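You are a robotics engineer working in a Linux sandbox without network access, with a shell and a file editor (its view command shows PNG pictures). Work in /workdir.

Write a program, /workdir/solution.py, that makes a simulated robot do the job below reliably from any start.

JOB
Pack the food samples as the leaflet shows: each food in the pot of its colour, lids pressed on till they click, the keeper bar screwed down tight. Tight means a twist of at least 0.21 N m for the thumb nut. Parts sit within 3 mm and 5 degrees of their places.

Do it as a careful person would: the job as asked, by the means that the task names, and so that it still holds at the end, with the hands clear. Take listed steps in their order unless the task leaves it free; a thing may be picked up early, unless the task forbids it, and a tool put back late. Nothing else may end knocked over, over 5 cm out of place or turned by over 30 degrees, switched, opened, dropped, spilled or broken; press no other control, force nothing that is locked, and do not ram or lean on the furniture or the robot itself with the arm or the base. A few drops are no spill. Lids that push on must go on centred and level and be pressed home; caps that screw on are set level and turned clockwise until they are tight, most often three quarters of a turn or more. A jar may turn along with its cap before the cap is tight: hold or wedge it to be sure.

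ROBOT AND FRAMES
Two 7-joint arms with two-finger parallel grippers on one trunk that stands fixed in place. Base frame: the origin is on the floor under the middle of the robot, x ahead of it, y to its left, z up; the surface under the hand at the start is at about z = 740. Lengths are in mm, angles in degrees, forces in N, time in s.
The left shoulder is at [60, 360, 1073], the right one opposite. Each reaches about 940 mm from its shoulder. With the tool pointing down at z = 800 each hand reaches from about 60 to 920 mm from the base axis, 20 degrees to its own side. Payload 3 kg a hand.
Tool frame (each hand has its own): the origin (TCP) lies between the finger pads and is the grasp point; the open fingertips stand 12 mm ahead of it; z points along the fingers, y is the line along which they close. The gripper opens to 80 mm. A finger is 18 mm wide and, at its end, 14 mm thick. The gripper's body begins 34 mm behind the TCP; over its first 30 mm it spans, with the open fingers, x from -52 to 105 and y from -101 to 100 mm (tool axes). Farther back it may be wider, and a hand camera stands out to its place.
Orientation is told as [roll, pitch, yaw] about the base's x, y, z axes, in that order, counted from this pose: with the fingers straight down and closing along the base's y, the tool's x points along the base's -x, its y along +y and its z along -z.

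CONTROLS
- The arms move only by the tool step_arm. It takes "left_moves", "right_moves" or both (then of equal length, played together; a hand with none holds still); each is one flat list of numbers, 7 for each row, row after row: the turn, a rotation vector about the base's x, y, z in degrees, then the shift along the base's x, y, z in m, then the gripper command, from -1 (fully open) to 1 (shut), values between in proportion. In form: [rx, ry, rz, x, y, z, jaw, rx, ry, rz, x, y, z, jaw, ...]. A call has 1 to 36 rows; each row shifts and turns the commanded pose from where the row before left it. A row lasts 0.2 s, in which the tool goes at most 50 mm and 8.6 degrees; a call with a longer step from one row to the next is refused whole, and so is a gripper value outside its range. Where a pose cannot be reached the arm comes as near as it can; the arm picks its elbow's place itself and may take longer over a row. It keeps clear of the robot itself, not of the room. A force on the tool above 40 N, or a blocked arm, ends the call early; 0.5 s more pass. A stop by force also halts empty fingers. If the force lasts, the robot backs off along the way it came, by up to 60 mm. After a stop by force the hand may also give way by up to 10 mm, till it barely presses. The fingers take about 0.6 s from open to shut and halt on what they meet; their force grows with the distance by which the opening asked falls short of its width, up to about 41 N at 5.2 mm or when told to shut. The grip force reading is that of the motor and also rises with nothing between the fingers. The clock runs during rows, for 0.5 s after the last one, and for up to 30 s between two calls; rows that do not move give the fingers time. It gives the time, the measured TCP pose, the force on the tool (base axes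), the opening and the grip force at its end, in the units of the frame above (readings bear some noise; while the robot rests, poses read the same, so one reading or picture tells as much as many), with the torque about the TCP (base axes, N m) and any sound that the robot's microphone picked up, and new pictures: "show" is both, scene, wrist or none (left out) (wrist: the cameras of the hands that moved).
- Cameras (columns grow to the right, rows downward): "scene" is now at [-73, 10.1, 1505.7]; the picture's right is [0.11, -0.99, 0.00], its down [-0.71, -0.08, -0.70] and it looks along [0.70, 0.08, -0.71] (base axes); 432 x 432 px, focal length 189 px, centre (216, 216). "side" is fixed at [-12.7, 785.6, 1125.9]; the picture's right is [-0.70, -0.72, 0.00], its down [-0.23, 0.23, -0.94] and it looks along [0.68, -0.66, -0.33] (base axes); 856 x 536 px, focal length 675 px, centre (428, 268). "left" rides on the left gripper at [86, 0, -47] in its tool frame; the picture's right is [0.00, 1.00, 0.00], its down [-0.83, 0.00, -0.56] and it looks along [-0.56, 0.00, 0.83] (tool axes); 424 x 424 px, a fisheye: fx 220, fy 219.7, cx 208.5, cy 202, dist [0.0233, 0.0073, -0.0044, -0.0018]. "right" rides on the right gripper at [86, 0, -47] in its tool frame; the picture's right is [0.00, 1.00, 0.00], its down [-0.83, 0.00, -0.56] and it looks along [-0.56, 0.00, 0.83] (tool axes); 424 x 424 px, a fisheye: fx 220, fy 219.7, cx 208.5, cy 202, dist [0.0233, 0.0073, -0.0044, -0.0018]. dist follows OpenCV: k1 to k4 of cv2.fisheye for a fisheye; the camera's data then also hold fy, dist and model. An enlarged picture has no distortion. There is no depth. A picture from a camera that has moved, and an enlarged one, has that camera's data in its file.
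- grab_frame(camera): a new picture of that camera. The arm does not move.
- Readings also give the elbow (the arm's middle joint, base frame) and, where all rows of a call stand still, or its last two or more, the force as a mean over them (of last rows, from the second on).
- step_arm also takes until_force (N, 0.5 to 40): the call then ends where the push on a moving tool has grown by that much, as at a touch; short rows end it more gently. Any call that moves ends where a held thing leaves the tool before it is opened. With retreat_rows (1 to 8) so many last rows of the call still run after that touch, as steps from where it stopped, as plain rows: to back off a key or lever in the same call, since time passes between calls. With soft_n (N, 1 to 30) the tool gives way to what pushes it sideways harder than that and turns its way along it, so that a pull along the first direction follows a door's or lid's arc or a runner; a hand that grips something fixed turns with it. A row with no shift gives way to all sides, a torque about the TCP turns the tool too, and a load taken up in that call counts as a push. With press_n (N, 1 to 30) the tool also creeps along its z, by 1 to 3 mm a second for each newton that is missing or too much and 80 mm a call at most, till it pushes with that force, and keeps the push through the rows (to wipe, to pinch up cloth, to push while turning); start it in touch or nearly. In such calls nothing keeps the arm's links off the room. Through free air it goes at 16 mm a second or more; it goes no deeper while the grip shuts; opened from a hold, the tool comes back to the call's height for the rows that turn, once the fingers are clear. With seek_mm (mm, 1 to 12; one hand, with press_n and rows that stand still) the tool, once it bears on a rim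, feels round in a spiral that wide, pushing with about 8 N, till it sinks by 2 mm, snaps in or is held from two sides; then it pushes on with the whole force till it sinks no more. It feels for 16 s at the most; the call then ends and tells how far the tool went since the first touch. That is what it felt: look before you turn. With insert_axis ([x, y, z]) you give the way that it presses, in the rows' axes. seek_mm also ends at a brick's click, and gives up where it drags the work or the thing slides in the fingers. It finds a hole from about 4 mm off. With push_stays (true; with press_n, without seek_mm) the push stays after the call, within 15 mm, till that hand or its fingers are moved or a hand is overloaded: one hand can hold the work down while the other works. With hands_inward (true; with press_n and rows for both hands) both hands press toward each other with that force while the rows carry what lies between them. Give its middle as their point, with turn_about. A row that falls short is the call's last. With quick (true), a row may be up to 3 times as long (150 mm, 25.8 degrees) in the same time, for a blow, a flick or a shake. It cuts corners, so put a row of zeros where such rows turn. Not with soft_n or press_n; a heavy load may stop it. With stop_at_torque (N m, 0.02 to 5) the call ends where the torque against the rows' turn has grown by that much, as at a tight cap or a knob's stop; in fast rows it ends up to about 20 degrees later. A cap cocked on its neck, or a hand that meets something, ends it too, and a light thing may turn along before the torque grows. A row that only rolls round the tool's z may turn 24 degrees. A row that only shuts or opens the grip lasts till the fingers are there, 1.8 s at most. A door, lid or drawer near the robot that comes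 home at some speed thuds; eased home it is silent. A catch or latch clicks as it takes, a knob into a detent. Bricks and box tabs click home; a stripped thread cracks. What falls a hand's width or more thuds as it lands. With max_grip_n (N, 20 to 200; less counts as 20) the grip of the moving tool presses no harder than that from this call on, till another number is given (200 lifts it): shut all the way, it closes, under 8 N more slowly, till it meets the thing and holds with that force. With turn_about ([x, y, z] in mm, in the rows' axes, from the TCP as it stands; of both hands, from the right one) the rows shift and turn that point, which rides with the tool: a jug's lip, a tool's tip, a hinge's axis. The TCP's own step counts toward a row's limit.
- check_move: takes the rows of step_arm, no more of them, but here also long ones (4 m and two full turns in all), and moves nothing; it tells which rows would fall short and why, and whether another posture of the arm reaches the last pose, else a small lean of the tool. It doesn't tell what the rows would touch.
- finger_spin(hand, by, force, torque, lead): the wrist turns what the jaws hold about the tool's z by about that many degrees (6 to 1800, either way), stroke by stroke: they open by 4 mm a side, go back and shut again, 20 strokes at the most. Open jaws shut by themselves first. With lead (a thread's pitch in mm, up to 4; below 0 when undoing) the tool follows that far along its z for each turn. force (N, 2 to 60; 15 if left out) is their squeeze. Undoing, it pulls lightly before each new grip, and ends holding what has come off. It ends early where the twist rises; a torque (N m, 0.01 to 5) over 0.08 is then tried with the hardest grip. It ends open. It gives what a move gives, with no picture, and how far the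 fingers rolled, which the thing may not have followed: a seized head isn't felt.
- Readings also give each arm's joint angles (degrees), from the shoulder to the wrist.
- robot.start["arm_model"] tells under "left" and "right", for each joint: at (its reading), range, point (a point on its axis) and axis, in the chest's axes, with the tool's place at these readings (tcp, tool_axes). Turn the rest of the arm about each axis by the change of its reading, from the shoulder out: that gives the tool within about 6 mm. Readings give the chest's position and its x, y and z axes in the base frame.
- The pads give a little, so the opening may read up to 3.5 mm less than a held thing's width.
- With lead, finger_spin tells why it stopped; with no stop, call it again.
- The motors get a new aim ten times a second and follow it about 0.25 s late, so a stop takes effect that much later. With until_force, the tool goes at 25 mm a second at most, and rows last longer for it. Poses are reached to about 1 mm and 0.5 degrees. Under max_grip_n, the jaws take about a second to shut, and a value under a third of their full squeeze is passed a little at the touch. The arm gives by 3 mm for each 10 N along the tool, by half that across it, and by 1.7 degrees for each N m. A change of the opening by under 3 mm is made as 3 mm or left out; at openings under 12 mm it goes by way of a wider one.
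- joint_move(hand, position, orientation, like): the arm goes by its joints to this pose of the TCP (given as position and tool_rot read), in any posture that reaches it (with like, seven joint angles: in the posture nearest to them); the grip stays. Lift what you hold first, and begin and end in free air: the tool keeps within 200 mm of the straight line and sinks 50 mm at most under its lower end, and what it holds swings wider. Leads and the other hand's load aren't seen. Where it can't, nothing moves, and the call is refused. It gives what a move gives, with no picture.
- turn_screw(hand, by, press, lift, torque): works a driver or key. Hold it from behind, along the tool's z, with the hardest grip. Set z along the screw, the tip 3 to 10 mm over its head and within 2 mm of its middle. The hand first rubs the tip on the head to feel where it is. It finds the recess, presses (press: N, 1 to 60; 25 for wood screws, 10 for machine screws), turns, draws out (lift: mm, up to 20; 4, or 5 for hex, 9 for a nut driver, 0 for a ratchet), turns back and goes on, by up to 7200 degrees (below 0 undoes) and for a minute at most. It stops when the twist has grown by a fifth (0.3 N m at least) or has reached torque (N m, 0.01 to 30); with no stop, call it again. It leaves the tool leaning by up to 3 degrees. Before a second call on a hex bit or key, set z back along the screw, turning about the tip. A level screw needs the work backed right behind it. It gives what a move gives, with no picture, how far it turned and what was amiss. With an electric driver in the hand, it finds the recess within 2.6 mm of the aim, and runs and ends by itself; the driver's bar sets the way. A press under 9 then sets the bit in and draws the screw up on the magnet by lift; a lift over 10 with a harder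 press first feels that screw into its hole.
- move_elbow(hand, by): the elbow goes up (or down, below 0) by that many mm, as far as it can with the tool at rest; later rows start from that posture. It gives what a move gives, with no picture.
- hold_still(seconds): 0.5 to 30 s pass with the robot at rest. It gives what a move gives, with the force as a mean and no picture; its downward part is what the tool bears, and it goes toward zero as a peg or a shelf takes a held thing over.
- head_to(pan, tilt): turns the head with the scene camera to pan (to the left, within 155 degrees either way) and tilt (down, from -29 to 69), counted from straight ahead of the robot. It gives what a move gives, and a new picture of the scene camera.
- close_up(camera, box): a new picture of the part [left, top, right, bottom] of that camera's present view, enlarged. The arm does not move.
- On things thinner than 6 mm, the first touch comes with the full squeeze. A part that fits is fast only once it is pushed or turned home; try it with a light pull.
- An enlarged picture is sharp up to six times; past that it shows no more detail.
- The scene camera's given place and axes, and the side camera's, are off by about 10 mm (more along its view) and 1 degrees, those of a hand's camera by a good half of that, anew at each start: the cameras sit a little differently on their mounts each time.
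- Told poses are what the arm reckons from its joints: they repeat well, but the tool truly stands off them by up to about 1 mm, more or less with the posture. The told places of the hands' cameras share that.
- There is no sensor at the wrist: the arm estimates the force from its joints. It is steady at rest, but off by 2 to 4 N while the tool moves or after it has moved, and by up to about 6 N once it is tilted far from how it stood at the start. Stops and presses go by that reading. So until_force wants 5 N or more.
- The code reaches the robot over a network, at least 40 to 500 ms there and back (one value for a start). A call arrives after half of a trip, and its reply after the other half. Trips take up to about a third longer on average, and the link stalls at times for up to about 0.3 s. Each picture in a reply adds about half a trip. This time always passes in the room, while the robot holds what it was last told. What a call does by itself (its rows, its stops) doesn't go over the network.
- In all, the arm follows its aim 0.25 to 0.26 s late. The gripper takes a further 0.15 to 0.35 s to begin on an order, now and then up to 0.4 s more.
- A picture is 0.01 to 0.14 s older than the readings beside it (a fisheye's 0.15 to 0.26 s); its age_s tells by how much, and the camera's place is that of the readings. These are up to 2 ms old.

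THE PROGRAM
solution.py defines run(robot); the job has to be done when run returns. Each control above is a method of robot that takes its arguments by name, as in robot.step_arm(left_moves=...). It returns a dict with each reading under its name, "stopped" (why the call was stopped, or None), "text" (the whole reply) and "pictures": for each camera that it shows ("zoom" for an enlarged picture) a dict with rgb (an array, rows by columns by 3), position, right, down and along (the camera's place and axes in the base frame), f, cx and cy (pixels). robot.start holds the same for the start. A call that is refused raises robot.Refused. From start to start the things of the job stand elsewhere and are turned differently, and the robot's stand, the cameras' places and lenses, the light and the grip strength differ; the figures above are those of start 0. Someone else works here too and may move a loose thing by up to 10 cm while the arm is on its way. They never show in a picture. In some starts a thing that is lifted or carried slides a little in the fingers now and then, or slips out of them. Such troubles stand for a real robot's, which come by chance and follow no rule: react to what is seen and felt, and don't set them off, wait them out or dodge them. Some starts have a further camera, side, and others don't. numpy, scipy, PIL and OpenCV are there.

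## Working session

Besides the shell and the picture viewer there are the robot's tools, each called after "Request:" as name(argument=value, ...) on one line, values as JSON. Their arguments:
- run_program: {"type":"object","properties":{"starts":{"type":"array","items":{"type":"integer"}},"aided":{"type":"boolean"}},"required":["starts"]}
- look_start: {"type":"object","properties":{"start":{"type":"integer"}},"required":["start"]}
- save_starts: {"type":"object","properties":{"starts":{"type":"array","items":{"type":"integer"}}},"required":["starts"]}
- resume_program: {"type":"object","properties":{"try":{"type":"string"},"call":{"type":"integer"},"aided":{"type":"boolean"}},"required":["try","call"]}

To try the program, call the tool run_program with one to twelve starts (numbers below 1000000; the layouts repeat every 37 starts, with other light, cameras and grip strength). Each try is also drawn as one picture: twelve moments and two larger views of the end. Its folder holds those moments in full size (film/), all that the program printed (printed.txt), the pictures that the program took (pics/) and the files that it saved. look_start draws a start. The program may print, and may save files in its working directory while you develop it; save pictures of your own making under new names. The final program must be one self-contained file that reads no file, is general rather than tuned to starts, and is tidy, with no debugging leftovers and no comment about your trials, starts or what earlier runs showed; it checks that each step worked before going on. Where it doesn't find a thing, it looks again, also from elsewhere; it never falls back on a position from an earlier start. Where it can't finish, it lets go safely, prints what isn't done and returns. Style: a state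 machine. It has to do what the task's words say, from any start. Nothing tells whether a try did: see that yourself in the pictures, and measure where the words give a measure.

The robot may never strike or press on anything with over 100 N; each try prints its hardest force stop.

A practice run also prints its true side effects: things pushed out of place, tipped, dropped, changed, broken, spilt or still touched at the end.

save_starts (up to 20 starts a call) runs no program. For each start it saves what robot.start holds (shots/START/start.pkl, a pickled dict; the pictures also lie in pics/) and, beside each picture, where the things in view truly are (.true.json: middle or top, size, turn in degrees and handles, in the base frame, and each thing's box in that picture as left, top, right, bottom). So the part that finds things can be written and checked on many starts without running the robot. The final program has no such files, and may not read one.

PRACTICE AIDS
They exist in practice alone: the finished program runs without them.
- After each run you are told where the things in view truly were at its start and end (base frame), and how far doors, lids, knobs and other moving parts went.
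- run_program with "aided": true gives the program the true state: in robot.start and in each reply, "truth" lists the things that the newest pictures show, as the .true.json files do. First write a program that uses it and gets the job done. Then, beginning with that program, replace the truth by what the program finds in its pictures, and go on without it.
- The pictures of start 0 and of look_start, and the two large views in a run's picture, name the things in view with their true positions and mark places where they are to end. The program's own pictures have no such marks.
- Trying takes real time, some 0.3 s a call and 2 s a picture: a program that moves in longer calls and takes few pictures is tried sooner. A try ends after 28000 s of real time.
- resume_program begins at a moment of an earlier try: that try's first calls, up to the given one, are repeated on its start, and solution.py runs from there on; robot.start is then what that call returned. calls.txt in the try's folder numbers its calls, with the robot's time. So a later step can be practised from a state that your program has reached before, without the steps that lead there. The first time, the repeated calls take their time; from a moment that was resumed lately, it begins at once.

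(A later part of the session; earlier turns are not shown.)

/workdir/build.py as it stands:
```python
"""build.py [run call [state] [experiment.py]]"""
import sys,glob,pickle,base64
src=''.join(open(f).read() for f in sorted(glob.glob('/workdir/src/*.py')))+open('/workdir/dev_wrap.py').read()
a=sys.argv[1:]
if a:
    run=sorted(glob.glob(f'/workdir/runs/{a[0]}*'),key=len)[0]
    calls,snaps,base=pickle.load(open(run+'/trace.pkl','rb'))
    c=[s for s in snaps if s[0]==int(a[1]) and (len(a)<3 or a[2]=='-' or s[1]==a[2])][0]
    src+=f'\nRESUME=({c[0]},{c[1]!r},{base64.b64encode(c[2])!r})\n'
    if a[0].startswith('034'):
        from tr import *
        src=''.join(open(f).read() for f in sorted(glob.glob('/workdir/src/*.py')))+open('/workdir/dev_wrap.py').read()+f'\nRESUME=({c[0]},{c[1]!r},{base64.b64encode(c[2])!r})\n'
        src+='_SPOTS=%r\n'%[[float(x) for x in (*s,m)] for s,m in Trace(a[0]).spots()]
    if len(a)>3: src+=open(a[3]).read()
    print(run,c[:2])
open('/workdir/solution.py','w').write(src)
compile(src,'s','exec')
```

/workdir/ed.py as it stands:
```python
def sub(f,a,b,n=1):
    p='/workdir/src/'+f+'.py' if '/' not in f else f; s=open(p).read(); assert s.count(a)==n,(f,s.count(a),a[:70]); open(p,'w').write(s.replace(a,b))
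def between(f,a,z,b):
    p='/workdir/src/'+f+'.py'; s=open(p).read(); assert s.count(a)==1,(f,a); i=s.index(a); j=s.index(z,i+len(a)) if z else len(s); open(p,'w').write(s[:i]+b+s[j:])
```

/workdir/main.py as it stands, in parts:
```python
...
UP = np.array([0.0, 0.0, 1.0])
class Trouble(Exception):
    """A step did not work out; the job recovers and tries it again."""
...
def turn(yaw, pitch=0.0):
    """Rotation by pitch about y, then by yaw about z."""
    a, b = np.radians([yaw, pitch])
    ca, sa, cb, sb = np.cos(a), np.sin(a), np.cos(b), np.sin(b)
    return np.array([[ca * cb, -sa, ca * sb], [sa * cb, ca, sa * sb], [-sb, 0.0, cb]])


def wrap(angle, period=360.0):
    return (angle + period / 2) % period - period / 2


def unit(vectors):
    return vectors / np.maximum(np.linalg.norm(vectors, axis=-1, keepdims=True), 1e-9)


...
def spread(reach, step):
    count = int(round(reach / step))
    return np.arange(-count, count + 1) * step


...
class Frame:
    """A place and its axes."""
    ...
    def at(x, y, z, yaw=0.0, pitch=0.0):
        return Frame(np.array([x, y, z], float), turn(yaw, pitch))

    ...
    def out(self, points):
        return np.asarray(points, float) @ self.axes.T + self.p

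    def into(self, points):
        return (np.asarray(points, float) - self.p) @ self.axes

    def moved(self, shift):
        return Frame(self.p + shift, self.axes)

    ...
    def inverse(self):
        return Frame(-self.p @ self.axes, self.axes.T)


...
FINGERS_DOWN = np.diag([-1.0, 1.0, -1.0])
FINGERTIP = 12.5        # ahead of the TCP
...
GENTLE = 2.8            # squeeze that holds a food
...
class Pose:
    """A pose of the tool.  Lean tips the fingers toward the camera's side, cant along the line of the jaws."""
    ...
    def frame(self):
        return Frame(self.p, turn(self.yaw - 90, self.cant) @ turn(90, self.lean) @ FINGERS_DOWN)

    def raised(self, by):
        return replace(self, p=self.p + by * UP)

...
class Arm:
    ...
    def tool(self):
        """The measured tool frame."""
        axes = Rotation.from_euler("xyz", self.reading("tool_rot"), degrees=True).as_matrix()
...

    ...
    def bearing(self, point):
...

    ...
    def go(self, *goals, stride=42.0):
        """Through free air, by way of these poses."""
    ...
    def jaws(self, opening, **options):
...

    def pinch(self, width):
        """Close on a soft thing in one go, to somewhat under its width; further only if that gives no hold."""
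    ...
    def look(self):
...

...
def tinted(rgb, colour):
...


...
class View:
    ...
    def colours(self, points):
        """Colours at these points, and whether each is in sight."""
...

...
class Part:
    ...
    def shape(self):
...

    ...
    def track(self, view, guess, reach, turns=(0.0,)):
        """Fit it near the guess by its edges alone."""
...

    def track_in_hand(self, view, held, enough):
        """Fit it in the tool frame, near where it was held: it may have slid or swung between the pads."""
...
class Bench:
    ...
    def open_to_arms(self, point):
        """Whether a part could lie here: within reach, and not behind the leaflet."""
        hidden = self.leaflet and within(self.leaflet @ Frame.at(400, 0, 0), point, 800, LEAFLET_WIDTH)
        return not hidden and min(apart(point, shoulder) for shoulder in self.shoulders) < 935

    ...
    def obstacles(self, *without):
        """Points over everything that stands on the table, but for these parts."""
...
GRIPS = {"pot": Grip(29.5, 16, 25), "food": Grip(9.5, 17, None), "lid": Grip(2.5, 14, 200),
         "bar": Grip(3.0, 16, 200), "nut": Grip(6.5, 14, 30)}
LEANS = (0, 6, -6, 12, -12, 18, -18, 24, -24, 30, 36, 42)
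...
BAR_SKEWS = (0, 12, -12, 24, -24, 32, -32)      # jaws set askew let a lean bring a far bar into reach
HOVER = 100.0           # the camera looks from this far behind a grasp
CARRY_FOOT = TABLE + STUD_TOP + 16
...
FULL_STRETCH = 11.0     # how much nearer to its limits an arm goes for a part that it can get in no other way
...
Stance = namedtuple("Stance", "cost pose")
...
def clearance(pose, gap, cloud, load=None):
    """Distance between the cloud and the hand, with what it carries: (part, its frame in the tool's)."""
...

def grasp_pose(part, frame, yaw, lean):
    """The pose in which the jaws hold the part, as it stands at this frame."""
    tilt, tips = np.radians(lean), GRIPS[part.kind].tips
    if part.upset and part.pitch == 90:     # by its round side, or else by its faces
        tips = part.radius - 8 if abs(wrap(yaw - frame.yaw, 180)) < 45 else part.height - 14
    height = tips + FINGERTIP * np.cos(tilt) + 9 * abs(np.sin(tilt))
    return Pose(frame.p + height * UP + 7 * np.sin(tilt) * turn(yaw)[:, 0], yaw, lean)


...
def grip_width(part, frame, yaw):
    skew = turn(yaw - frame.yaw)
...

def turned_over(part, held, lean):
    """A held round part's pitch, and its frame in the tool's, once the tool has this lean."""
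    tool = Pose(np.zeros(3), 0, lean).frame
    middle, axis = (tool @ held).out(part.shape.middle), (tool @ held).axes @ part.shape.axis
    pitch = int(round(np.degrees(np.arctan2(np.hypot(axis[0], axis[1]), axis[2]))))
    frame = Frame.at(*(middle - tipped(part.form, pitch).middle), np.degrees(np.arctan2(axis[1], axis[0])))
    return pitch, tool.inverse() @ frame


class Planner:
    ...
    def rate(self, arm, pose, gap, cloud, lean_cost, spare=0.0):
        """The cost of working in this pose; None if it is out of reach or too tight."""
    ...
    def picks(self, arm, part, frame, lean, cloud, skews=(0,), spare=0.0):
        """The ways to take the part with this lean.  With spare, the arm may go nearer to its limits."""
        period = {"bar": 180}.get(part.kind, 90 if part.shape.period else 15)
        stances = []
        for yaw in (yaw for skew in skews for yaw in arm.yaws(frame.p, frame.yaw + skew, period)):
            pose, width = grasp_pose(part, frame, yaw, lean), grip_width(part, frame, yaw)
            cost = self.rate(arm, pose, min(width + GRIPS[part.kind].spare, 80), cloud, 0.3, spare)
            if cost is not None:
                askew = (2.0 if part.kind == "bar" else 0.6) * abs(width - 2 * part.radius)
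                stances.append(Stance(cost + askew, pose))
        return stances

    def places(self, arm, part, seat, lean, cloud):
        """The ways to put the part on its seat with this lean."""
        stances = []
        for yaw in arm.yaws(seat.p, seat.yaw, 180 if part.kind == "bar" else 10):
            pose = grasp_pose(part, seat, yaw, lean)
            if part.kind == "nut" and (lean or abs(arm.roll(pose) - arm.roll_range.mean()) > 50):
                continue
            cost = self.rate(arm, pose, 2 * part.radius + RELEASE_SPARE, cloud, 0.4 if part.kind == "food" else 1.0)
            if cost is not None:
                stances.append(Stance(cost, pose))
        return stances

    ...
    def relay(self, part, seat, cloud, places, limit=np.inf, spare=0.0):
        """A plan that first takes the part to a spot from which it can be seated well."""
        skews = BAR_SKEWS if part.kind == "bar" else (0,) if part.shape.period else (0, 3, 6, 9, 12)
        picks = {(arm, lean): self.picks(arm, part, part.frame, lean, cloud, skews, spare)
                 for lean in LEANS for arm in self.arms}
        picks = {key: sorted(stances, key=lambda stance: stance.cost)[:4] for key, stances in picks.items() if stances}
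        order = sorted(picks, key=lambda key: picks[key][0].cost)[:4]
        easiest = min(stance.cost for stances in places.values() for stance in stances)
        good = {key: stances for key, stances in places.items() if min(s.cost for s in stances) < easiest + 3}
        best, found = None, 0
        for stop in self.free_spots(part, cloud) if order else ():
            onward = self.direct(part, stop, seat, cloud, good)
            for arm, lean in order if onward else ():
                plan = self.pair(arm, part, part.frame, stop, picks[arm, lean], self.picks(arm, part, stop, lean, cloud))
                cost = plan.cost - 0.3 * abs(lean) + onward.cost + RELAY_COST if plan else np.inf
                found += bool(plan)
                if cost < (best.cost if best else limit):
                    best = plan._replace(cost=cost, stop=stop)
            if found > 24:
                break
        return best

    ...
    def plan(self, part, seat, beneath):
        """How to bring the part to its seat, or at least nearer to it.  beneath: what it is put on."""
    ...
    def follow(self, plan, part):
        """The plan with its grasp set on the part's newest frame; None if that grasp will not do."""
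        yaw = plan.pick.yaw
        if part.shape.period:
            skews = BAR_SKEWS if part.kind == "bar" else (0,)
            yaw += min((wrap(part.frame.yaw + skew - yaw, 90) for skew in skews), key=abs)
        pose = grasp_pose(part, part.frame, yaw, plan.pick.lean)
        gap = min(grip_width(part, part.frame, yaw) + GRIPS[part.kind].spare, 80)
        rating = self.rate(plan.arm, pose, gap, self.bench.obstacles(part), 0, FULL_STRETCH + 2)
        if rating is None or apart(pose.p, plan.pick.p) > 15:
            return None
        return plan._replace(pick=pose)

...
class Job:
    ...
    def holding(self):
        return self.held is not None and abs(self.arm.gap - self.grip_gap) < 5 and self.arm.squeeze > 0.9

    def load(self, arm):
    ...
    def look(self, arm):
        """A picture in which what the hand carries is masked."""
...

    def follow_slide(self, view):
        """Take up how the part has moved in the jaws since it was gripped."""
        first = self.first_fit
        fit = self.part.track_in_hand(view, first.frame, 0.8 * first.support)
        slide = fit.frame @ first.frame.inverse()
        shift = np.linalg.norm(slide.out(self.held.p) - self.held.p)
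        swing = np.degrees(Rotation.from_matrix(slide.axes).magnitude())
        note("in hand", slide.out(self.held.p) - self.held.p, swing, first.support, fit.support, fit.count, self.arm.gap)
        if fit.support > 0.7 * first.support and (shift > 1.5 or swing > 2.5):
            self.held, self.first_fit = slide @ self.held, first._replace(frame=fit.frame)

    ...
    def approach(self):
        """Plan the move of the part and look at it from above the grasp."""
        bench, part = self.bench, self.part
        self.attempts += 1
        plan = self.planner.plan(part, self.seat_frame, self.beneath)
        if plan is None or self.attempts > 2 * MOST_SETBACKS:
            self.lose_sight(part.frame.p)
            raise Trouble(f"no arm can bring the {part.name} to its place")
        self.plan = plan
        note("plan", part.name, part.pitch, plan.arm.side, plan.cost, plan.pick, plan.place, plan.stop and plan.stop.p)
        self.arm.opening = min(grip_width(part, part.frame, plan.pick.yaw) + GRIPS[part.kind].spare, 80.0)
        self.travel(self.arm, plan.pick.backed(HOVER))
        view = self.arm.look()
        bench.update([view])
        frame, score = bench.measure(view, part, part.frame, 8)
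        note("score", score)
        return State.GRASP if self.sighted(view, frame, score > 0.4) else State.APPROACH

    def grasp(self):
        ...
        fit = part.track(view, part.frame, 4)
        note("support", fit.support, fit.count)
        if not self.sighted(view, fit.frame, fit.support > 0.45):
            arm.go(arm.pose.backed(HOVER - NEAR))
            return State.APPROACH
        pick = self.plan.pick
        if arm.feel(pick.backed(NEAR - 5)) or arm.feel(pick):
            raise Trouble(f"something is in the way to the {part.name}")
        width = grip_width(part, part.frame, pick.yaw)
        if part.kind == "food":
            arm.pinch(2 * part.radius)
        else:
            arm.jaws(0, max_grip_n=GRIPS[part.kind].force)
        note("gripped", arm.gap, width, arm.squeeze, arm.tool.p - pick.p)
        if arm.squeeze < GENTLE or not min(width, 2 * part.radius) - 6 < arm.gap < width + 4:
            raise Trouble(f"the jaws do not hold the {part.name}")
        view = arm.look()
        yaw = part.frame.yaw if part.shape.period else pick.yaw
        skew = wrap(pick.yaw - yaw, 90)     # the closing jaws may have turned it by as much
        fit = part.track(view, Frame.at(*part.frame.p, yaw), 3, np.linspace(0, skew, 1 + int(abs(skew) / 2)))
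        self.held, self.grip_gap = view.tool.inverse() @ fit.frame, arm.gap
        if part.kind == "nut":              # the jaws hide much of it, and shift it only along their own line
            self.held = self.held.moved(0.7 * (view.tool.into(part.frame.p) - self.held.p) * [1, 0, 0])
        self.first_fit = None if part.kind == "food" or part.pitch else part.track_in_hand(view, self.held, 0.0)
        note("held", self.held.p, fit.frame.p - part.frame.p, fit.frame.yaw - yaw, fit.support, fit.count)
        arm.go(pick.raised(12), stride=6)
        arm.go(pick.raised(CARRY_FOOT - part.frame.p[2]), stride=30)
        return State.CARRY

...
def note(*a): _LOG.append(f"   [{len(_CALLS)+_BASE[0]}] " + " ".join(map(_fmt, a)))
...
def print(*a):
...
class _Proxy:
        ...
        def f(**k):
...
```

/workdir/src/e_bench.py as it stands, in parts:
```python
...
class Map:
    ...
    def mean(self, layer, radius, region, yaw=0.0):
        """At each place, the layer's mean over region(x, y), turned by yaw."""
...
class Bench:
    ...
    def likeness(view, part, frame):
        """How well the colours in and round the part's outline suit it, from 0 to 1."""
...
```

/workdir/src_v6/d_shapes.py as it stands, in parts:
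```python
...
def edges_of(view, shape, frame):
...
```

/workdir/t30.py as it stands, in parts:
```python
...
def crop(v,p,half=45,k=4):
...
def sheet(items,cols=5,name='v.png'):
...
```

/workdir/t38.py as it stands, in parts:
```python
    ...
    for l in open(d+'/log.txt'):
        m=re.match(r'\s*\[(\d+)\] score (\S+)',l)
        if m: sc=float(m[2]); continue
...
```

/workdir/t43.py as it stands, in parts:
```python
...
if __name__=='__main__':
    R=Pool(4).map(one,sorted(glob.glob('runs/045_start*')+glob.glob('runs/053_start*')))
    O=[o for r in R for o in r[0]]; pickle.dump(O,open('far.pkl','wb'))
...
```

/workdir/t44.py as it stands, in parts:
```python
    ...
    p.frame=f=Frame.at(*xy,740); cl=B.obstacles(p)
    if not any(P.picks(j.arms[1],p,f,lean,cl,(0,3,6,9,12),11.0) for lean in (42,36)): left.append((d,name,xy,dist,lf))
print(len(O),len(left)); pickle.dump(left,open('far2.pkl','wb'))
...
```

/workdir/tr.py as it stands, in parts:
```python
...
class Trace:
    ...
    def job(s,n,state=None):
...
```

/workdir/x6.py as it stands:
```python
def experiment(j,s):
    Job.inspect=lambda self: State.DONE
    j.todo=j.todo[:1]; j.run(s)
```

```bash
cd /workdir && python3 - <<'E'
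from ed import *
sub('f_plan','''HOVER = 100.0 ''','''CANTS = (21, 27, 30, 33)                        # for taking a pot by its wall
WALL_OPENING = 48.0
HOVER = 100.0 ''')
sub('f_plan','''def grasp_pose(part, frame, yaw, lean):
    """The pose in which the jaws hold the part, as it stands at this frame."""
''','''def grasp_pose(part, frame, yaw, lean, cant=0.0):
    """The pose in which the jaws take the part, as it stands at this frame."""
    if cant:                                # the far finger dips behind the near wall of a pot
        pose, side = Pose(frame.p + 45 * UP, yaw, lean, cant), np.sign(cant)
        return replace(pose, p=pose.frame.out([0, side * (2.5 - WALL_OPENING / 2), 8 - FINGERTIP])
                       - side * 19.5 * turn(yaw)[:, 1])
''')
sub('f_plan','''def turned_over(part, held, lean):''','''def grip_opening(part, frame, pose):
    return WALL_OPENING if pose.cant else min(grip_width(part, frame, pose.yaw) + GRIPS[part.kind].spare, 80.0)


def turned_over(part, held, lean):''')
sub('f_plan','self.rate(arm, pose, min(width + GRIPS[part.kind].spare, 80), cloud, 0.3, spare)','self.rate(arm, pose, grip_opening(part, frame, pose), cloud, 0.3, spare)')
sub('f_plan','''    def places(self, arm, part, seat, lean, cloud):''','''    def wall_picks(self, arm, pot, cloud):
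        """The last resort for a pot that stands too far off, or too near the leaflet, to get the jaws round it."""
        stances = []
        for side, swing, cant in product((1, -1), spread(30, 5), CANTS):
            pose = grasp_pose(pot, pot.frame, arm.bearing(pot.frame.p) + swing - 90 * side, 0, side * cant)
            cost = self.rate(arm, pose, WALL_OPENING, cloud, 0, FULL_STRETCH)
            if cost is not None:
                stances.append(Stance(cost + 50 + 0.1 * (cant + abs(swing)), pose))
        return stances

    def places(self, arm, part, seat, lean, cloud):''')
sub('f_plan','''                 for lean in LEANS for arm in self.arms}
        picks = {key: sorted(''','''                 for lean in LEANS for arm in self.arms}
        for arm in self.arms if spare and part.kind == "pot" else ():
            picks[arm, 0] += self.wall_picks(arm, part, cloud)
        picks = {key: sorted(''')
sub('f_plan','''        pose = grasp_pose(part, part.frame, yaw, plan.pick.lean)
        gap = min(grip_width(part, part.frame, yaw) + GRIPS[part.kind].spare, 80)
        rating = self.rate(plan.arm, pose, gap, self.bench.obstacles(part), 0, FULL_STRETCH + 2)
''','''        pose = grasp_pose(part, part.frame, yaw, plan.pick.lean, plan.pick.cant)
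        rating = self.rate(plan.arm, pose, grip_opening(part, part.frame, pose), self.bench.obstacles(part),
                           0, FULL_STRETCH + 2)
''')
sub('g_job','self.arm.opening = min(grip_width(part, part.frame, plan.pick.yaw) + GRIPS[part.kind].spare, 80.0)','self.arm.opening = grip_opening(part, part.frame, plan.pick)')
between('g_job','''        width = grip_width(part, part.frame, pick.yaw)
''','''        arm.go(pick.raised(12), stride=6)''','''        view, self.held = self.take_by_wall() if pick.cant else self.take()
        self.grip_gap = arm.gap
        self.first_fit = None if part.kind == "food" or part.pitch else part.track_in_hand(view, self.held, 0.0)
''')
sub('g_job','''    def follow_slide(self, view):''','''    def take(self):
        """Shut the jaws round the part.  Returns a picture of that, and the part's frame in the tool's."""
        arm, part, pick = self.arm, self.part, self.plan.pick
        width = grip_width(part, part.frame, pick.yaw)
        if part.kind == "food":
            arm.pinch(2 * part.radius)
        else:
            arm.jaws(0, max_grip_n=GRIPS[part.kind].force)
        note("gripped", arm.gap, width, arm.squeeze, arm.tool.p - pick.p)
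        if arm.squeeze < GENTLE or not min(width, 2 * part.radius) - 6 < arm.gap < width + 4:
            raise Trouble(f"the jaws do not hold the {part.name}")
        view = arm.look()
        yaw = part.frame.yaw if part.shape.period else pick.yaw
        skew = wrap(pick.yaw - yaw, 90)     # the closing jaws may have turned it by as much
        fit = part.track(view, Frame.at(*part.frame.p, yaw), 3, np.linspace(0, skew, 1 + int(abs(skew) / 2)))
        held = view.tool.inverse() @ fit.frame
        if part.kind == "nut":              # the jaws hide much of it, and shift it only along their own line
            held = held.moved(0.7 * (view.tool.into(part.frame.p) - held.p) * [1, 0, 0])
        note("held", held.p, fit.frame.p - part.frame.p, fit.frame.yaw - yaw, fit.support, fit.count)
        return view, held

    def take_by_wall(self):
        """Likewise for a pot's wall: the pot tips till it hangs along the fingers."""
        self.arm.jaws(0, max_grip_n=GRIPS["pot"].force)
        note("wall", self.arm.gap)
        if not 2 < self.arm.gap < 8:
            raise Trouble(f"the jaws do not hold the wall of the {self.part.name}")
        return self.arm.look(), Frame(np.array([0, np.copysign(23, self.plan.pick.cant), 42]), FINGERS_DOWN)

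    def follow_slide(self, view):''')
sub('g_job','''        return self.held is not None and abs(self.arm.gap - self.grip_gap) < 5 and self.arm.squeeze > 0.9
''','''        return (self.held is not None and self.arm.squeeze > 0.9
                and abs(self.arm.gap - self.grip_gap) < min(5, self.grip_gap / 2))
''')
sub('e_bench','for shoulder in self.shoulders) < 935','for shoulder in self.shoulders) < 930')
E
sed -i 's/    if not any(P.picks(j.arms\[1\]/    if not ("pot" in name and P.wall_picks(j.arms[1],p,cl)) and not any(P.picks(j.arms[1]/' t44.py; python3 t44.py
python3 - <<'E'
from t30 import *
for r,n in (('055_start149',169),('045_start78',116)):
    T=Trace(r); print([(k,s) for k,s,_ in T.snaps if n-25<k<=n]); j=T.job(n,'APPROACH'); t=time.time(); pl=j.planner.plan(j.part,j.seat_frame,j.beneath); print(j.part.frame.p,pl and (pl.pick,pl.place,pl.cost),time.time()-t)
E
```

```text
127 66
[(812, 'pot', 69, 255), (820, 'pot', 77, 258), (894, 'lid', 80, 340), (896, 'lid', 114, 363), (899, 'lid', 119, 371), (900, 'lid', -53, 495), (903, 'lid', 122, 377), (905, 'lid', -115, 655), (907, 'lid', -104, 639), (912, 'lid', 98, 314), (914, 'lid', -96, 638), (915, 'lid', -112, 671), (915, 'lid', -109, 665), (915, 'lid', 100, 318), (916, 'lid', -102, 653), (922, 'lid', 108, 313), (924, 'pot', 27, 339), (925, 'lid', -73, 616), (925, 'pot', 36, 396), (925, 'pot', 51, 441), (925, 'pot', 60, 387), (927, 'pot', -20, 477), (927, 'pot', 31, 332), (927, 'pot', 54, 437), (927, 'pot', 197, 399), (928, 'pot', 62, 394), (929, 'lid', -71, 620), (929, 'pot', 64, 382)]
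[(161, 'SEARCH'), (169, 'APPROACH')]
[975.39 265.82 740.  ] None 2.131094217300415
[(93, 'SEAT'), (104, 'CHECK'), (105, 'CHOOSE'), (105, 'APPROACH'), (107, 'GRASP'), (109, 'RECOVER'), (112, 'CHOOSE'), (112, 'APPROACH'), (112, 'RECOVER'), (112, 'CHOOSE'), (112, 'SEARCH'), (116, 'APPROACH'), (116, 'RECOVER'), (116, 'CHOOSE'), (116, 'SEARCH')]
[942.08 217.48 740.  ] (Pose(p=array([903.18, 231.01, 781.5 ]), yaw=np.float64(-109.1788749754311), lean=0, cant=21), Pose(p=array([730., 150., 782.]), yaw=np.float64(-60.0), lean=0, cant=0.0), np.float64(69.07990403272413)) 5.68817663192749
```

```bash
cd /workdir && python3 - <<'E'
from t30 import *
j=Trace('055_start149').job(169,'APPROACH'); a=j.arms[1]; p=j.part; cl=j.bench.obstacles(p)
def span(q):
    x,y,z=q.frame.into(a.shoulder); return np.hypot(np.hypot(x,y)-88,-z-207)
R=[]
for op in (48,56,64):
  main.WALL_OPENING=op; grasp_pose.__globals__['WALL_OPENING']=op; R=[]
  for side,sw,lean,c in product((1,-1),spread(30,5),(0,10,-10,20,-20),(24,27,28.5,30,33)):
    q=grasp_pose(p,p.frame,a.bearing(p.frame.p)+sw-90*side,lean,side*c); room=clearance(q,op,cl)
    tip=min(q.frame.out([x,-side*(op/2+14),12.5])[2] for x in (9,-9))-740
    if room>1.5 and tip>2: R.append((round(span(q),1),side,sw,lean,c,round(room,1),round(tip,1)))
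  print(op,sorted(R)[:4]); print(sorted(r for r in R if r[3]==0)[:3])
E
```

```text
48 [(np.float64(715.0), -1, np.int64(25), 20, 30, 4.9, np.float64(6.1)), (np.float64(715.0), 1, np.int64(25), -20, 30, 4.9, np.float64(6.1)), (np.float64(715.1), -1, np.int64(20), 10, 33, 3.0, np.float64(4.7)), (np.float64(715.1), 1, np.int64(20), -10, 33, 3.0, np.float64(4.7))]
[(np.float64(718.3), -1, np.int64(0), 0, 30, 4.9, np.float64(8.3)), (np.float64(718.3), 1, np.int64(0), 0, 30, 4.9, np.float64(8.3)), (np.float64(718.7), -1, np.int64(-5), 0, 30, 4.9, np.float64(8.3))]
56 [(np.float64(712.4), -1, np.int64(25), 20, 30, 2.9, np.float64(2.1)), (np.float64(712.4), 1, np.int64(25), -20, 30, 2.9, np.float64(2.1)), (np.float64(713.4), -1, np.int64(-30), -20, 30, 2.9, np.float64(2.1)), (np.float64(713.4), -1, np.int64(30), 20, 30, 2.9, np.float64(2.1))]
[(np.float64(715.4), -1, np.int64(0), 0, 30, 3.4, np.float64(4.3)), (np.float64(715.4), 1, np.int64(0), 0, 30, 3.4, np.float64(4.3)), (np.float64(715.8), -1, np.int64(-5), 0, 30, 2.9, np.float64(4.3))]
64 [(np.float64(715.6), -1, np.int64(-15), -10, 27, 5.7, np.float64(2.3)), (np.float64(715.6), -1, np.int64(-10), -10, 27, 7.2, np.float64(2.3)), (np.float64(715.6), -1, np.int64(10), 10, 27, 5.3, np.float64(2.3)), (np.float64(715.6), -1, np.int64(15), 10, 27, 5.5, np.float64(2.3))]
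[(np.float64(716.7), -1, np.int64(0), 0, 27, 7.9, np.float64(3.6)), (np.float64(716.7), 1, np.int64(0), 0, 27, 7.9, np.float64(3.6)), (np.float64(717.2), -1, np.int64(-5), 0, 27, 7.9, np.float64(3.6))]
```

```bash
cd /workdir && python3 - <<'E'
from ed import *
sub('f_plan','CANTS = (21, 27, 30, 33)    ','CANTS = (21, 27, 30)        ')
sub('f_plan','WALL_OPENING = 48.0','WALL_OPENING = 54.0')
sub('f_plan','product((1, -1), spread(30, 5), CANTS)','product((1, -1), spread(48, 6), CANTS)')
E
python3 t44.py | sed "s/([0-9]*, 'lid', [-0-9]*, [0-9]*), //g"; python3 build.py 055_start149 169 APPROACH x6.py
```

```text
127 68
[(812, 'pot', 69, 255), (820, 'pot', 77, 258), (924, 'pot', 27, 339), (924, 'pot', 32, 511), (924, 'pot', 57, 268), (925, 'pot', 36, 396), (925, 'pot', 51, 441), (925, 'pot', 60, 387), (927, 'pot', -20, 477), (927, 'pot', 31, 332), (927, 'pot', 54, 437), (927, 'pot', 197, 399), (928, 'pot', 62, 394), (929, 'pot', 64, 382)]
/workdir/runs/055_start149 (169, 'APPROACH')
```

Request:
resume_program(try="runs/055_start149", call=169)

```text
start 149: the program ran to its end; ended at 416 s after 40 calls; force stops 0; side effects: none; picture: runs/057_start149/film.png
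truly, at the start (base frame, mm): sample carrier middle [771.0, 69.0, 782.0], turned -92.0 degrees; white sample pot middle [792.0, 422.0, 762.0], turned 133.0 degrees; rice ball middle [592.0, -320.0, 756.0], turned -72.0 degrees; brown sample pot middle [574.0, 201.0, 762.0], turned -14.0 degrees; chicken bite middle [657.0, -243.0, 755.0], turned -58.0 degrees; orange sample pot middle [904.0, 464.0, 762.0], turned -111.0 degrees; carrot round middle [582.0, -176.0, 755.0], turned -86.0 degrees; yellow sample pot middle [915.0, 281.0, 762.0], turned 106.0 degrees; small corn round middle [587.0, -248.0, 754.0], turned -79.0 degrees; green sample pot middle [676.0, 497.0, 762.0], turned 120.0 degrees; chayote cube middle [652.0, -171.0, 755.0], turned -65.0 degrees; red sample pot middle [619.0, 12.0, 762.0], turned -145.0 degrees; watermelon cube middle [662.0, -315.0, 755.0], turned -51.0 degrees; keeper bar middle [816.0, -201.0, 757.0], turned -105.0 degrees; pot lid middle [634.0, 289.0, 747.0], turned -109.0 degrees; pot lid middle [732.0, 265.0, 747.0], turned -163.0 degrees
truly, at the end (base frame, mm): sample carrier middle [771.0, 69.0, 782.0], turned -92.0 degrees; white sample pot middle [819.0, 149.0, 769.0], turned 162.0 degrees; rice ball middle [592.0, -320.0, 756.0], turned -72.0 degrees; brown sample pot middle [816.0, 68.0, 769.0], turned -22.0 degrees; chicken bite middle [657.0, -243.0, 755.0], turned -58.0 degrees; orange sample pot middle [814.0, -15.0, 769.0], turned -119.0 degrees; carrot round middle [582.0, -176.0, 755.0], turned -86.0 degrees; yellow sample pot middle [729.0, 153.0, 769.0], turned 34.0 degrees; small corn round middle [587.0, -248.0, 754.0], turned -79.0 degrees; green sample pot middle [724.0, 71.0, 769.0], turned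 108.0 degrees; chayote cube middle [652.0, -171.0, 755.0], turned -65.0 degrees; red sample pot middle [721.0, -11.0, 769.0], turned -147.0 degrees; watermelon cube middle [662.0, -315.0, 755.0], turned -51.0 degrees; keeper bar middle [816.0, -201.0, 757.0], turned -105.0 degrees; pot lid middle [634.0, 289.0, 747.0], turned -109.0 degrees; pot lid middle [732.0, 265.0, 747.0], turned -163.0 degrees
```

```bash
cd /workdir && cut -c1-160 runs/057_start149/log.txt | head -24; python3 build.py 045_start78 112 APPROACH x6.py
```

```text
[169] APPROACH  t=0
   [169] plan yellow pot 0 left 83.13 <[933. 270. 777.] y84 l0> <[826. 406. 782.] y45 l0> [826. 406. 740.]
   [171] score 0.79
   [171] sight yellow pot [974.92 265.83 740.  ] [ 0.01 -0.01  0.  ] -0.00 True
[171] GRASP  t=346
   [173] support 0.96 96
   [173] sight yellow pot [975.35 266.33 740.  ] [0.43 0.49 0.  ] -0.00 True
   [176] wall 4.50
[179] CARRY  t=362
   [181] in hand [-0.35 -0.08  0.58] 0.27 0.87 0.83 63 4.50
[181] SET_DOWN  t=366
   [183] << step_arm stopped in row 7 (left hand): the force on the tool changed by as much as was asked; the commanded pose now lies on the row's line, as far 
   [183] set down 2.54 [-1.8 -0.7  0.2]
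   [184] released [-2.1 -0.8  0.6] 20.50 
[186] APPROACH  t=377
   [186] plan yellow pot 0 left 0.96 <[827. 406. 782.] y-0 l0> <[728. 153. 789.] y-32 l0> None
   [188] score 0.88
   [188] sight yellow pot [827.2  406.31 740.  ] [0. 0. 0.] -0.00 True
[188] GRASP  t=381
   [190] support 0.78 96
   [190] sight yellow pot [827.41 406.55 740.  ] [0.21 0.24 0.  ] -0.00 True
   [193] gripped 49.50 49.70 20.20 [-0.51  0.25  0.9 ]
   [194] held [-1.18 -0.18 42.9 ] [0.75 0.29 0.  ] 0.00 0.38 78
[196] CARRY  t=396
/workdir/runs/045_start78 (112, 'APPROACH')
```

Request:
resume_program(try="runs/045_start78", call=112)

```text
start 78: the program ran to its end; ended at 326 s after 40 calls; force stops 0; side effects: none; picture: runs/058_start78/film.png
truly, at the start (base frame, mm): sample carrier middle [664.0, -43.0, 782.0], turned -89.0 degrees; white sample pot middle [779.0, 412.0, 762.0], turned -158.0 degrees; rice ball middle [531.0, -413.0, 756.0], turned -74.0 degrees; brown sample pot middle [705.0, 218.0, 762.0], turned -54.0 degrees; chicken bite middle [598.0, -339.0, 755.0], turned -60.0 degrees; orange sample pot middle [619.0, 238.0, 762.0], turned 178.0 degrees; carrot round middle [526.0, -269.0, 755.0], turned -88.0 degrees; yellow sample pot middle [546.0, 159.0, 762.0], turned -23.0 degrees; small corn round middle [529.0, -341.0, 754.0], turned -81.0 degrees; green sample pot middle [628.0, 318.0, 762.0], turned -10.0 degrees; chayote cube middle [596.0, -267.0, 755.0], turned -67.0 degrees; red sample pot middle [881.0, 235.0, 762.0], turned 70.0 degrees; watermelon cube middle [601.0, -411.0, 755.0], turned -53.0 degrees; keeper bar middle [702.0, -312.0, 757.0], turned -85.0 degrees; pot lid middle [430.0, 431.0, 747.0], turned -50.0 degrees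; pot lid middle [674.0, 497.0, 747.0], turned 114.0 degrees
truly, at the end (base frame, mm): sample carrier middle [664.0, -43.0, 782.0], turned -89.0 degrees; white sample pot middle [708.0, 39.0, 769.0], turned -127.0 degrees; rice ball middle [531.0, -413.0, 756.0], turned -74.0 degrees; brown sample pot middle [710.0, -43.0, 769.0], turned -57.0 degrees; chicken bite middle [598.0, -339.0, 755.0], turned -60.0 degrees; orange sample pot middle [711.0, -124.0, 769.0], turned -166.0 degrees; carrot round middle [526.0, -269.0, 755.0], turned -88.0 degrees; yellow sample pot middle [546.0, 159.0, 762.0], turned -23.0 degrees; small corn round middle [529.0, -341.0, 754.0], turned -81.0 degrees; green sample pot middle [628.0, 318.0, 762.0], turned -10.0 degrees; chayote cube middle [596.0, -267.0, 755.0], turned -67.0 degrees; red sample pot middle [620.0, -126.0, 769.0], turned 105.0 degrees; watermelon cube middle [601.0, -411.0, 755.0], turned -53.0 degrees; keeper bar middle [702.0, -312.0, 757.0], turned -85.0 degrees; pot lid middle [430.0, 431.0, 747.0], turned -50.0 degrees; pot lid middle [674.0, 497.0, 747.0], turned 114.0 degrees
```

```bash
cd /workdir && for s in 157 159 162 163 167; do echo "== $s"; grep -E "!!|make out|plan .* (90|180) " runs/053_start$s/log.txt | sed -E 's/90:\[[^]]*\] y-?[0-9]+/90/g' | cut -c1-150; done; grep -B12 "does not come to rest" runs/053_start157/log.txt | cut -c1-150; for d in runs/053_start*; do echo $d $(grep " twist " $d/log.txt | awk '{print $3 substr($4,1,1) substr($5,1,1)}') $(grep -c "pressed again" $d/log.txt) $(grep stroke $d/log.txt | tail -1 | awk '{print "pop",$(NF-1),"snap",$NF}'); done
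```

```text
== 157
   [49] !! carry: the left hand has lost what it held
   [62] make out orange pot 6 0:[650. 200. 740.] y-0 0.347 90 0.000 90 0.000 180:[650. 200. 740.] y-0 0.000
   [102] !! seat: the brown pot does not come to rest in its place
   [537] !! grasp: the left hand has lost what it held
   [555] make out thumb nut 6 0:[353.  42. 740.] y-0 0.230
== 159
   [69] !! grasp: the left hand has lost what it held
   [76] make out brown pot 3 0:[687. 356. 740.] y-0 0.356 90 0.093 90 0.069 180:[687. 356. 740.] y-0 0.081
   [126] !! grasp: the red pot is not where it was
   [139] !! grasp: the left hand has lost what it held
   [152] make out red pot 6 0:[729. 534. 740.] y26 0.000 90 0.220 90 0.079 180:[729. 534. 740.] y26 0.095
   [152] plan red pot 90 left 54.65 <[728. 532. 769.] y-154 l0> <[698. 626. 774.] y-94 l57> [698. 630. 740.]
   [285] !! approach: the rice is not where it was
   [294] make out rice 3 0:[ 465. -250.  744.] y-0 0.136 90 0.097 90 0.096
== 162
   [47] !! grasp: the left hand has lost what it held
   [60] make out orange pot 6 0:[864. 536. 740.] y-30 0.000 90 0.177 90 0.086 180:[863. 538. 740.] y-30 0.094
   [60] plan orange pot 90 left 101.36 <[862. 536. 791.] y60 l-21> <[826. 463. 790.] y-90 l0> [826. 470. 740.]
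   [85] make out orange pot 3 0:[829. 475. 740.] y2 0.000 90 0.143 90 0.158 180:[829. 475. 740.] y2 0.083
   [85] plan orange pot 90 left 47.29 <[826. 476. 771.] y2 l-12> <[855. 474. 772.] y122 l57> [858. 470. 740.]
   [279] !! approach: the rice is not where it was
   [289] make out rice 3 0:[ 459. -274.  744.] y-0 0.142 90 0.119 90 0.120
   [511] !! grasp: the left hand has lost what it held
   [521] make out lid 3 0:[436. 621. 740.] y-0 0.351 90 0.007 90 0.007 180:[437. 622. 740.] y-0 0.090
== 163
   [214] !! approach: the rice is not where it was
== 167
   [85] !! grasp: the white pot is not where it was
   [98] !! grasp: the left hand has lost what it held
   [111] make out white pot 6 0:[723. 670. 740.] y24 0.000 90 0.108 90 0.036 180:[723. 670. 740.] y24 0.038
   [111] plan white pot 90 left 43.49 <[722. 669. 771.] y-154 l-12> <[826. 593. 772.] y-94 l57> [826. 598. 740.]
   [121] !! grasp: the left hand has lost what it held
   [134] make out white pot 6 0:[619. 628. 740.] y-0 0.261 90 0.000 90 0.000 180:[619. 628. 740.] y-0 0.000
   [90] gripped 49.30 49.69 22.60 [-0.49  0.3   0.1 ]
   [91] held [-0.42 -0.25 42.1 ] [-0.26 -0.18  0.  ] 0.00 0.76 79
[93] CARRY  t=201
   [95] in hand [-0.08  0.3  -0.75] 0.40 0.88 0.95 76 49.30
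   [95] carrier 4 [0.26 0.02 0.  ] 0.02 1.00 278
[95] SEAT  t=204
   [98] hop [0. 0. 0.] -4.70 [-0.35  0.89] [ 0.3 -0.6 -0.9]
   [99] << step_arm stopped in row 3 (left hand): the force on the tool changed by as much as was asked; the commanded pose now lies on the row's line
   [100] << step_arm stopped in row 4 (left hand): the force on the tool changed by as much as was asked; the commanded pose now lies on the row's lin
   [101] << step_arm stopped in row 4 (left hand): the force on the tool changed by as much as was asked; the commanded pose now lies on the row's lin
   [102] << step_arm stopped in row 4 (left hand): the force on the tool changed by as much as was asked; the commanded pose now lies on the row's lin
   [102] down 12.30 [-0.7 -1.1 -0.7]
   [102] !! seat: the brown pot does not come to rest in its place
runs/053_start149 0
runs/053_start150 finger_spintt 0.18FF 0.22FF 0.36FF 0.32FF 0.34TF 0.29TF 0 pop 0 snap 0
runs/053_start151 finger_spintt 0.15FF 0.25FF 0.26FF 0.30FF 0.34TF 0.40TF 0 pop 7 snap 3
runs/053_start157 finger_spintt 0.08FF 0.23FF 0.31FF 0.33FF 0.43FF 0.47TF 0.52FF 0.46FF 0.46TF 0 pop 0 snap 0
runs/053_start158 finger_spintt 0.15FF 0.26FF 0.22FF 0.31TF 0 pop 5 snap 4
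runs/053_start159 finger_spintt 0.13TF 0.17FF 0.23FF 0.26FF 0.34FF 0.43TF 0.46TF 0 pop 5 snap 1
runs/053_start160 finger_spintt 0.18FF 0.21FF 0.25FF 0.28FF 0.40FF 0.42FF 0.43TF 0 pop 9 snap 5
runs/053_start162 finger_spintt 0.23FF 0.22FF 0.14TF 0.29FF 0.36TF 0 pop 4 snap 0
runs/053_start163 finger_spintt 0.16FF 0.18TF 0.21FF 0.23FF 0.39FF 0.33TF 0.25TF 0 pop 7 snap 4
runs/053_start164 finger_spintt 0.27FF 0.35FF 0.28TF 0.26FF 0.42FF 0 pop 4 snap 0
runs/053_start165 finger_spintt 0.23FF 0.26FF 0.36FF 0.48FF 0 pop 5 snap 3
runs/053_start167 finger_spintt 0.26FF 0.21FF 0.18FF 0.25FF 0.30FF 0.32TF 0 pop 7 snap 3
```

```bash
cd /workdir && for s in 150 157 158; do echo == $s; grep -A60 "] SPIN" runs/053_start$s/log.txt | grep -E "spin |stroke|carrier|!!" | cut -c1-190; done; for s in 159 162 163; do grep -B4 "rice is not where" runs/053_start$s/log.txt | cut -c1-150 | grep -v APPROACH; done; grep -h -A2 "plan rice" runs/053_*/log.txt runs/045_*/log.txt | grep score | awk '{printf "%s ",$3}'
```

```text
== 150
   [525] spin 720.00 5 [622.6 102.9 830.4] 44.80
   [526] spin 720.00 5 [623.2 102.3 829. ] 44.80
   [527] << finger_spin the twist at the wrist rose to the torque asked for
   [527] spin 657.00 8 [623.3 102.7 827.8] 44.80
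   [544] stroke 34.30 [0.01 0.18 0.22 0.24 0.28 0.29 0.21 0.25 0.13 0.28] 1.30 12.20 0 0
   [547] carrier 4 [-0.23  0.02  0.  ] -0.15 0.74 423
   [560] stroke 9.80 [0.12 0.14 0.15 0.09 0.13 0.16 0.21 0.13 0.19 0.06] 0.70 14.80 0 0
   [563] carrier 4 [ 0.25 -0.15  0.  ] -0.21 0.73 419
   [576] stroke -15.30 [0.25 0.28 0.32 0.23 0.32 0.35 0.4  0.38 0.49 0.4 ] 0.50 14.10 0 0
   [579] carrier 4 [ 0.18 -0.32  0.  ] 0.01 0.76 412
   [594] stroke -40.50 [0.25 0.32 0.36 0.32 0.34 0.21 0.29 0.24 0.27 0.3 ] 1.40 9.70 0 0
   [597] carrier 4 [0.03 0.36 0.  ] 0.11 0.80 425
   [612] stroke -64.70 [ 0.19  0.27  0.14  0.12  0.04 -0.05  0.03  0.3   0.41  0.44] 2.10 9.10 0 0
   [615] carrier 4 [-0.31 -0.24  0.  ] -0.02 0.80 426
   [629] stroke -90.40 [0.23 0.35 0.3  0.28 0.31 0.26 0.08 0.21 0.11 0.08] 2.80 7.00 0 0
   [632] carrier 4 [0.37 0.26 0.  ] 0.18 0.77 346
   [637] carrier 4 [-0.55  0.2   0.  ] -0.10 0.72 592
== 157
   [631] spin 720.00 6 [580.5   0.  829.5] 44.40
   [632] spin 720.00 6 [580.    0.2 827. ] 44.40
   [633] << finger_spin the twist at the wrist rose to the torque asked for
   [633] spin 630.00 6 [580.2  -0.1 823.9] 44.70
   [648] stroke 183.90 [ 0.02 -0.05 -0.02  0.01  0.01  0.   -0.06 -0.01 -0.04  0.06] 0.30 12.60 0 0
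   [651] carrier 4 [-0.68 -0.27  0.  ] -0.16 0.69 382
   [666] stroke 159.00 [0.21 0.14 0.12 0.19 0.27 0.12 0.16 0.18 0.17 0.18] 0.30 11.10 0 0
   [669] carrier 4 [ 0.1  -0.36  0.  ] 0.10 0.60 395
   [683] stroke 133.90 [0.26 0.27 0.26 0.3  0.32 0.28 0.34 0.24 0.36 0.38] 0.60 13.90 0 0
   [686] carrier 4 [ 0.18 -0.33  0.  ] -0.50 0.67 406
   [701] stroke 108.80 [0.31 0.34 0.35 0.25 0.28 0.39 0.36 0.26 0.17 0.21] 0.90 12.00 0 0
   [704] carrier 4 [0.22 0.2  0.  ] -0.08 0.63 360
   [719] stroke 84.50 [0.23 0.39 0.37 0.47 0.39 0.44 0.42 0.39 0.41 0.53] 0.90 8.40 0 0
   [722] carrier 4 [ 0.43 -0.14  0.  ] -0.10 0.71 302
   [737] stroke 59.10 [0.43 0.52 0.52 0.51 0.48 0.45 0.35 0.39 0.28 0.31] 1.60 8.40 0 0
   [740] carrier 4 [0.02 0.06 0.  ] 0.25 0.69 387
   [755] stroke 35.00 [0.07 0.05 0.33 0.36 0.48 0.52 0.4  0.5  0.47 0.4 ] 0.40 9.80 0 0
   [758] carrier 4 [ 0.24 -0.09  0.  ] 0.23 0.68 385
   [773] stroke 9.80 [0.45 0.48 0.47 0.38 0.26 0.37 0.32 0.21 0.11 0.26] 1.30 8.50 0 0
   [776] carrier 4 [ 0.49 -0.13  0.  ] -0.10 0.65 384
   [791] stroke -15.50 [0.27 0.46 0.45 0.39 0.35 0.27 0.21 0.14 0.07 0.12] 1.40 8.40 0 0
   [794] carrier 4 [ 0.11 -0.7   0.  ] 0.04 0.67 382
   [799] carrier 4 [0.3  0.02 0.  ] 0.01 0.67 595
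   [801] carrier 4 [-1.49 -0.15  0.  ] -0.68 0.63 622
== 158
   [515] spin 720.00 5 [618.7 171.2 829.1] 45.60
   [516] spin 720.00 5 [618.3 171.3 826.5] 45.60
   [517] spin 560.00 7 [618.1 171.9 824.3] 46.20
   [518] << finger_spin the twist at the wrist rose to the torque asked for
   [518] spin 134.00 3 [617.8 171.5 824.2] 45.80
   [533] stroke 40.90 [0.06 0.08 0.11 0.12 0.13 0.11 0.07 0.15 0.16 0.16] 0.20 13.40 0 0
   [536] carrier 4 [-0.42  0.67  0.  ] -0.07 0.74 423
   [549] stroke 15.90 [0.19 0.24 0.23 0.2  0.19 0.18 0.26 0.28 0.29 0.16] 0.50 8.80 0 0
   [552] carrier 4 [-0.07  0.3   0.  ] 0.24 0.77 399
   [567] stroke -9.20 [0.1  0.11 0.16 0.14 0.15 0.12 0.17 0.08 0.16 0.24] 0.80 12.40 0 0
   [570] carrier 4 [0.39 0.27 0.  ] -0.41 0.75 398
   [585] stroke -34.20 [ 0.26  0.21  0.22  0.23  0.2   0.22  0.19  0.05  0.11 -0.06] 2.30 4.70 5 4
   [588] carrier 4 [0.02 0.49 0.  ] -0.07 0.78 401
   [593] carrier 4 [ 0.54 -0.57  0.  ] -0.13 0.83 578
   [283] plan rice 0 left 2.06 <[ 465. -254.  766.] y-45 l0> <[647. 229. 806.] y-35 l0> None
   [285] score 0.20
   [285] sight rice [ 466.39 -251.55  744.  ] [1.3  2.82 0.  ] -0.00 False
   [285] !! approach: the rice is not where it was
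   [276] plan rice 0 left 1.67 <[ 459. -273.  766.] y-30 l0> <[676. 197. 806.] y-24 l0> None
   [279] score 0.34
   [279] sight rice [ 459.68 -274.13  744.  ] [ 0.97 -1.04  0.  ] -0.00 False
   [279] !! approach: the rice is not where it was
   [212] plan rice 0 right 21.66 <[ 559. -294.  767.] y-45 l-6> <[633. 200. 807.] y38 l-6> None
   [214] score 0.08
   [214] sight rice [ 562.19 -298.57  744.  ] [ 2.2  -3.91  0.  ] -0.00 False
   [214] !! approach: the rice is not where it was
1.00 0.62 0.91 0.95 0.70 0.20 0.89 0.98 0.34 0.42 0.08 1.00 1.00 0.98 0.89 0.93 0.52 1.00 0.88 0.95 0.89 0.63 0.64 0.46 0.82 0.75 
```

```bash
cd /workdir && cat > t45.py <<'E'
from t30 import *
import re
it=[]
for d in sorted(glob.glob('runs/053_start*')+glob.glob('runs/045_start*')):
    T=Trace(d[5:]); j=T.job(10**6); B=j.bench; sc=None; p=B.foods['white']; p.pitch=0
    for l in open(d+'/log.txt'):
        m=re.match(r'\s*\[(\d+)\] score (\S+)',l)
        if m: sc=float(m[2]); continue
        m=re.match(r'\s*\[(\d+)\] sight rice \[(.*?)\] ',l)
        if m and sc is not None:
            v=T.view(int(m[1]),j); fit=p.track(v,Frame.at(*map(float,m[2].split())),2); f=fit.frame; shape=p.shape
            rgb,seen=v.colours(f.out(shape.skin)); own=np.median(rgb[seen],0)
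            _,pts,_=edges_of(v,shape,f); out,s2=v.colours(pts+6*unit(pts-f.out(shape.middle))*[1,1,.5])
            s=fit.support*B.likeness(v,p,f)
            if s<0.72: print(d[-6:],m[1],'%.2f sup %.2f share %.2f same %.2f'%(s,fit.support,tinted(rgb,'rice')[seen].mean(),(np.linalg.norm(out-own,axis=1)<16).mean()),own.round(),np.median(out,0).round()); it.append((crop(v,f.p+[0,0,12],55),d[-3:]+' %.2f'%s))
        sc=None
sheet(it[:10])
E
python3 t45.py; grep -n -i "rice" src/d_shapes.py; sed -n '/def find_furniture/,/def loaded_carrier/p' src/e_bench.py
```

```text
art109 231 0.70 sup 0.70 share 1.00 same 0.00 [172. 169. 163.] [96. 95. 99.]
tart81 257 0.63 sup 0.91 share 0.69 same 0.00 [150. 146. 141.] [74. 73. 74.]
tart87 214 0.64 sup 0.86 share 0.75 same 0.00 [151. 147. 143.] [84. 83. 86.]
tart92 215 0.46 sup 0.80 share 1.00 same 0.34 [169. 164. 162.] [150. 149. 145.]
art151 243 0.61 sup 0.61 share 1.00 same 0.00 [162. 159. 154.] [ 95.  96. 102.]
art159 283 0.64 sup 0.64 share 1.00 same 0.00 [188. 184. 179.] [169. 163. 157.]
art159 285 0.20 sup 0.71 share 1.00 same 0.48 [161. 158. 153.] [161. 158. 154.]
art162 279 0.33 sup 0.71 share 1.00 same 0.39 [167. 164. 160.] [158. 161. 169.]
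art162 292 0.40 sup 0.62 share 1.00 same 0.30 [166. 163. 159.] [155. 159. 167.]
art163 214 0.11 sup 0.57 share 0.19 same 0.04 [143. 143. 144.] [144. 134. 118.]
107:         "white": ("rice", food_shape(lump(30, 30, 24.7, 2.45))),
    def find_furniture(self, views):
        self.leaflet = find_leaflet(views, *bare_table(views)) or self.leaflet
        self.find_tray(views)

    def find_tray(self, views):
        bare, covered = bare_table(views)
        points = WORK_AREA.points(TABLE)
        other = within(self.carrier, points, *CARRIER_SIZE)
        if self.leaflet:
            other |= within(self.leaflet @ Frame.at(250, 0, 0), points, 500, LEAFLET_WIDTH + 60)
        for _, x, y, yaw in WORK_AREA.rectangles(covered & ~other, bare, *TRAY_SIZE[:2], range(0, 180, 3), 1, 0.75):
            self.tray = Frame.at(x, y, TABLE, yaw)

    def loaded_carrier(self, view, frame):
```

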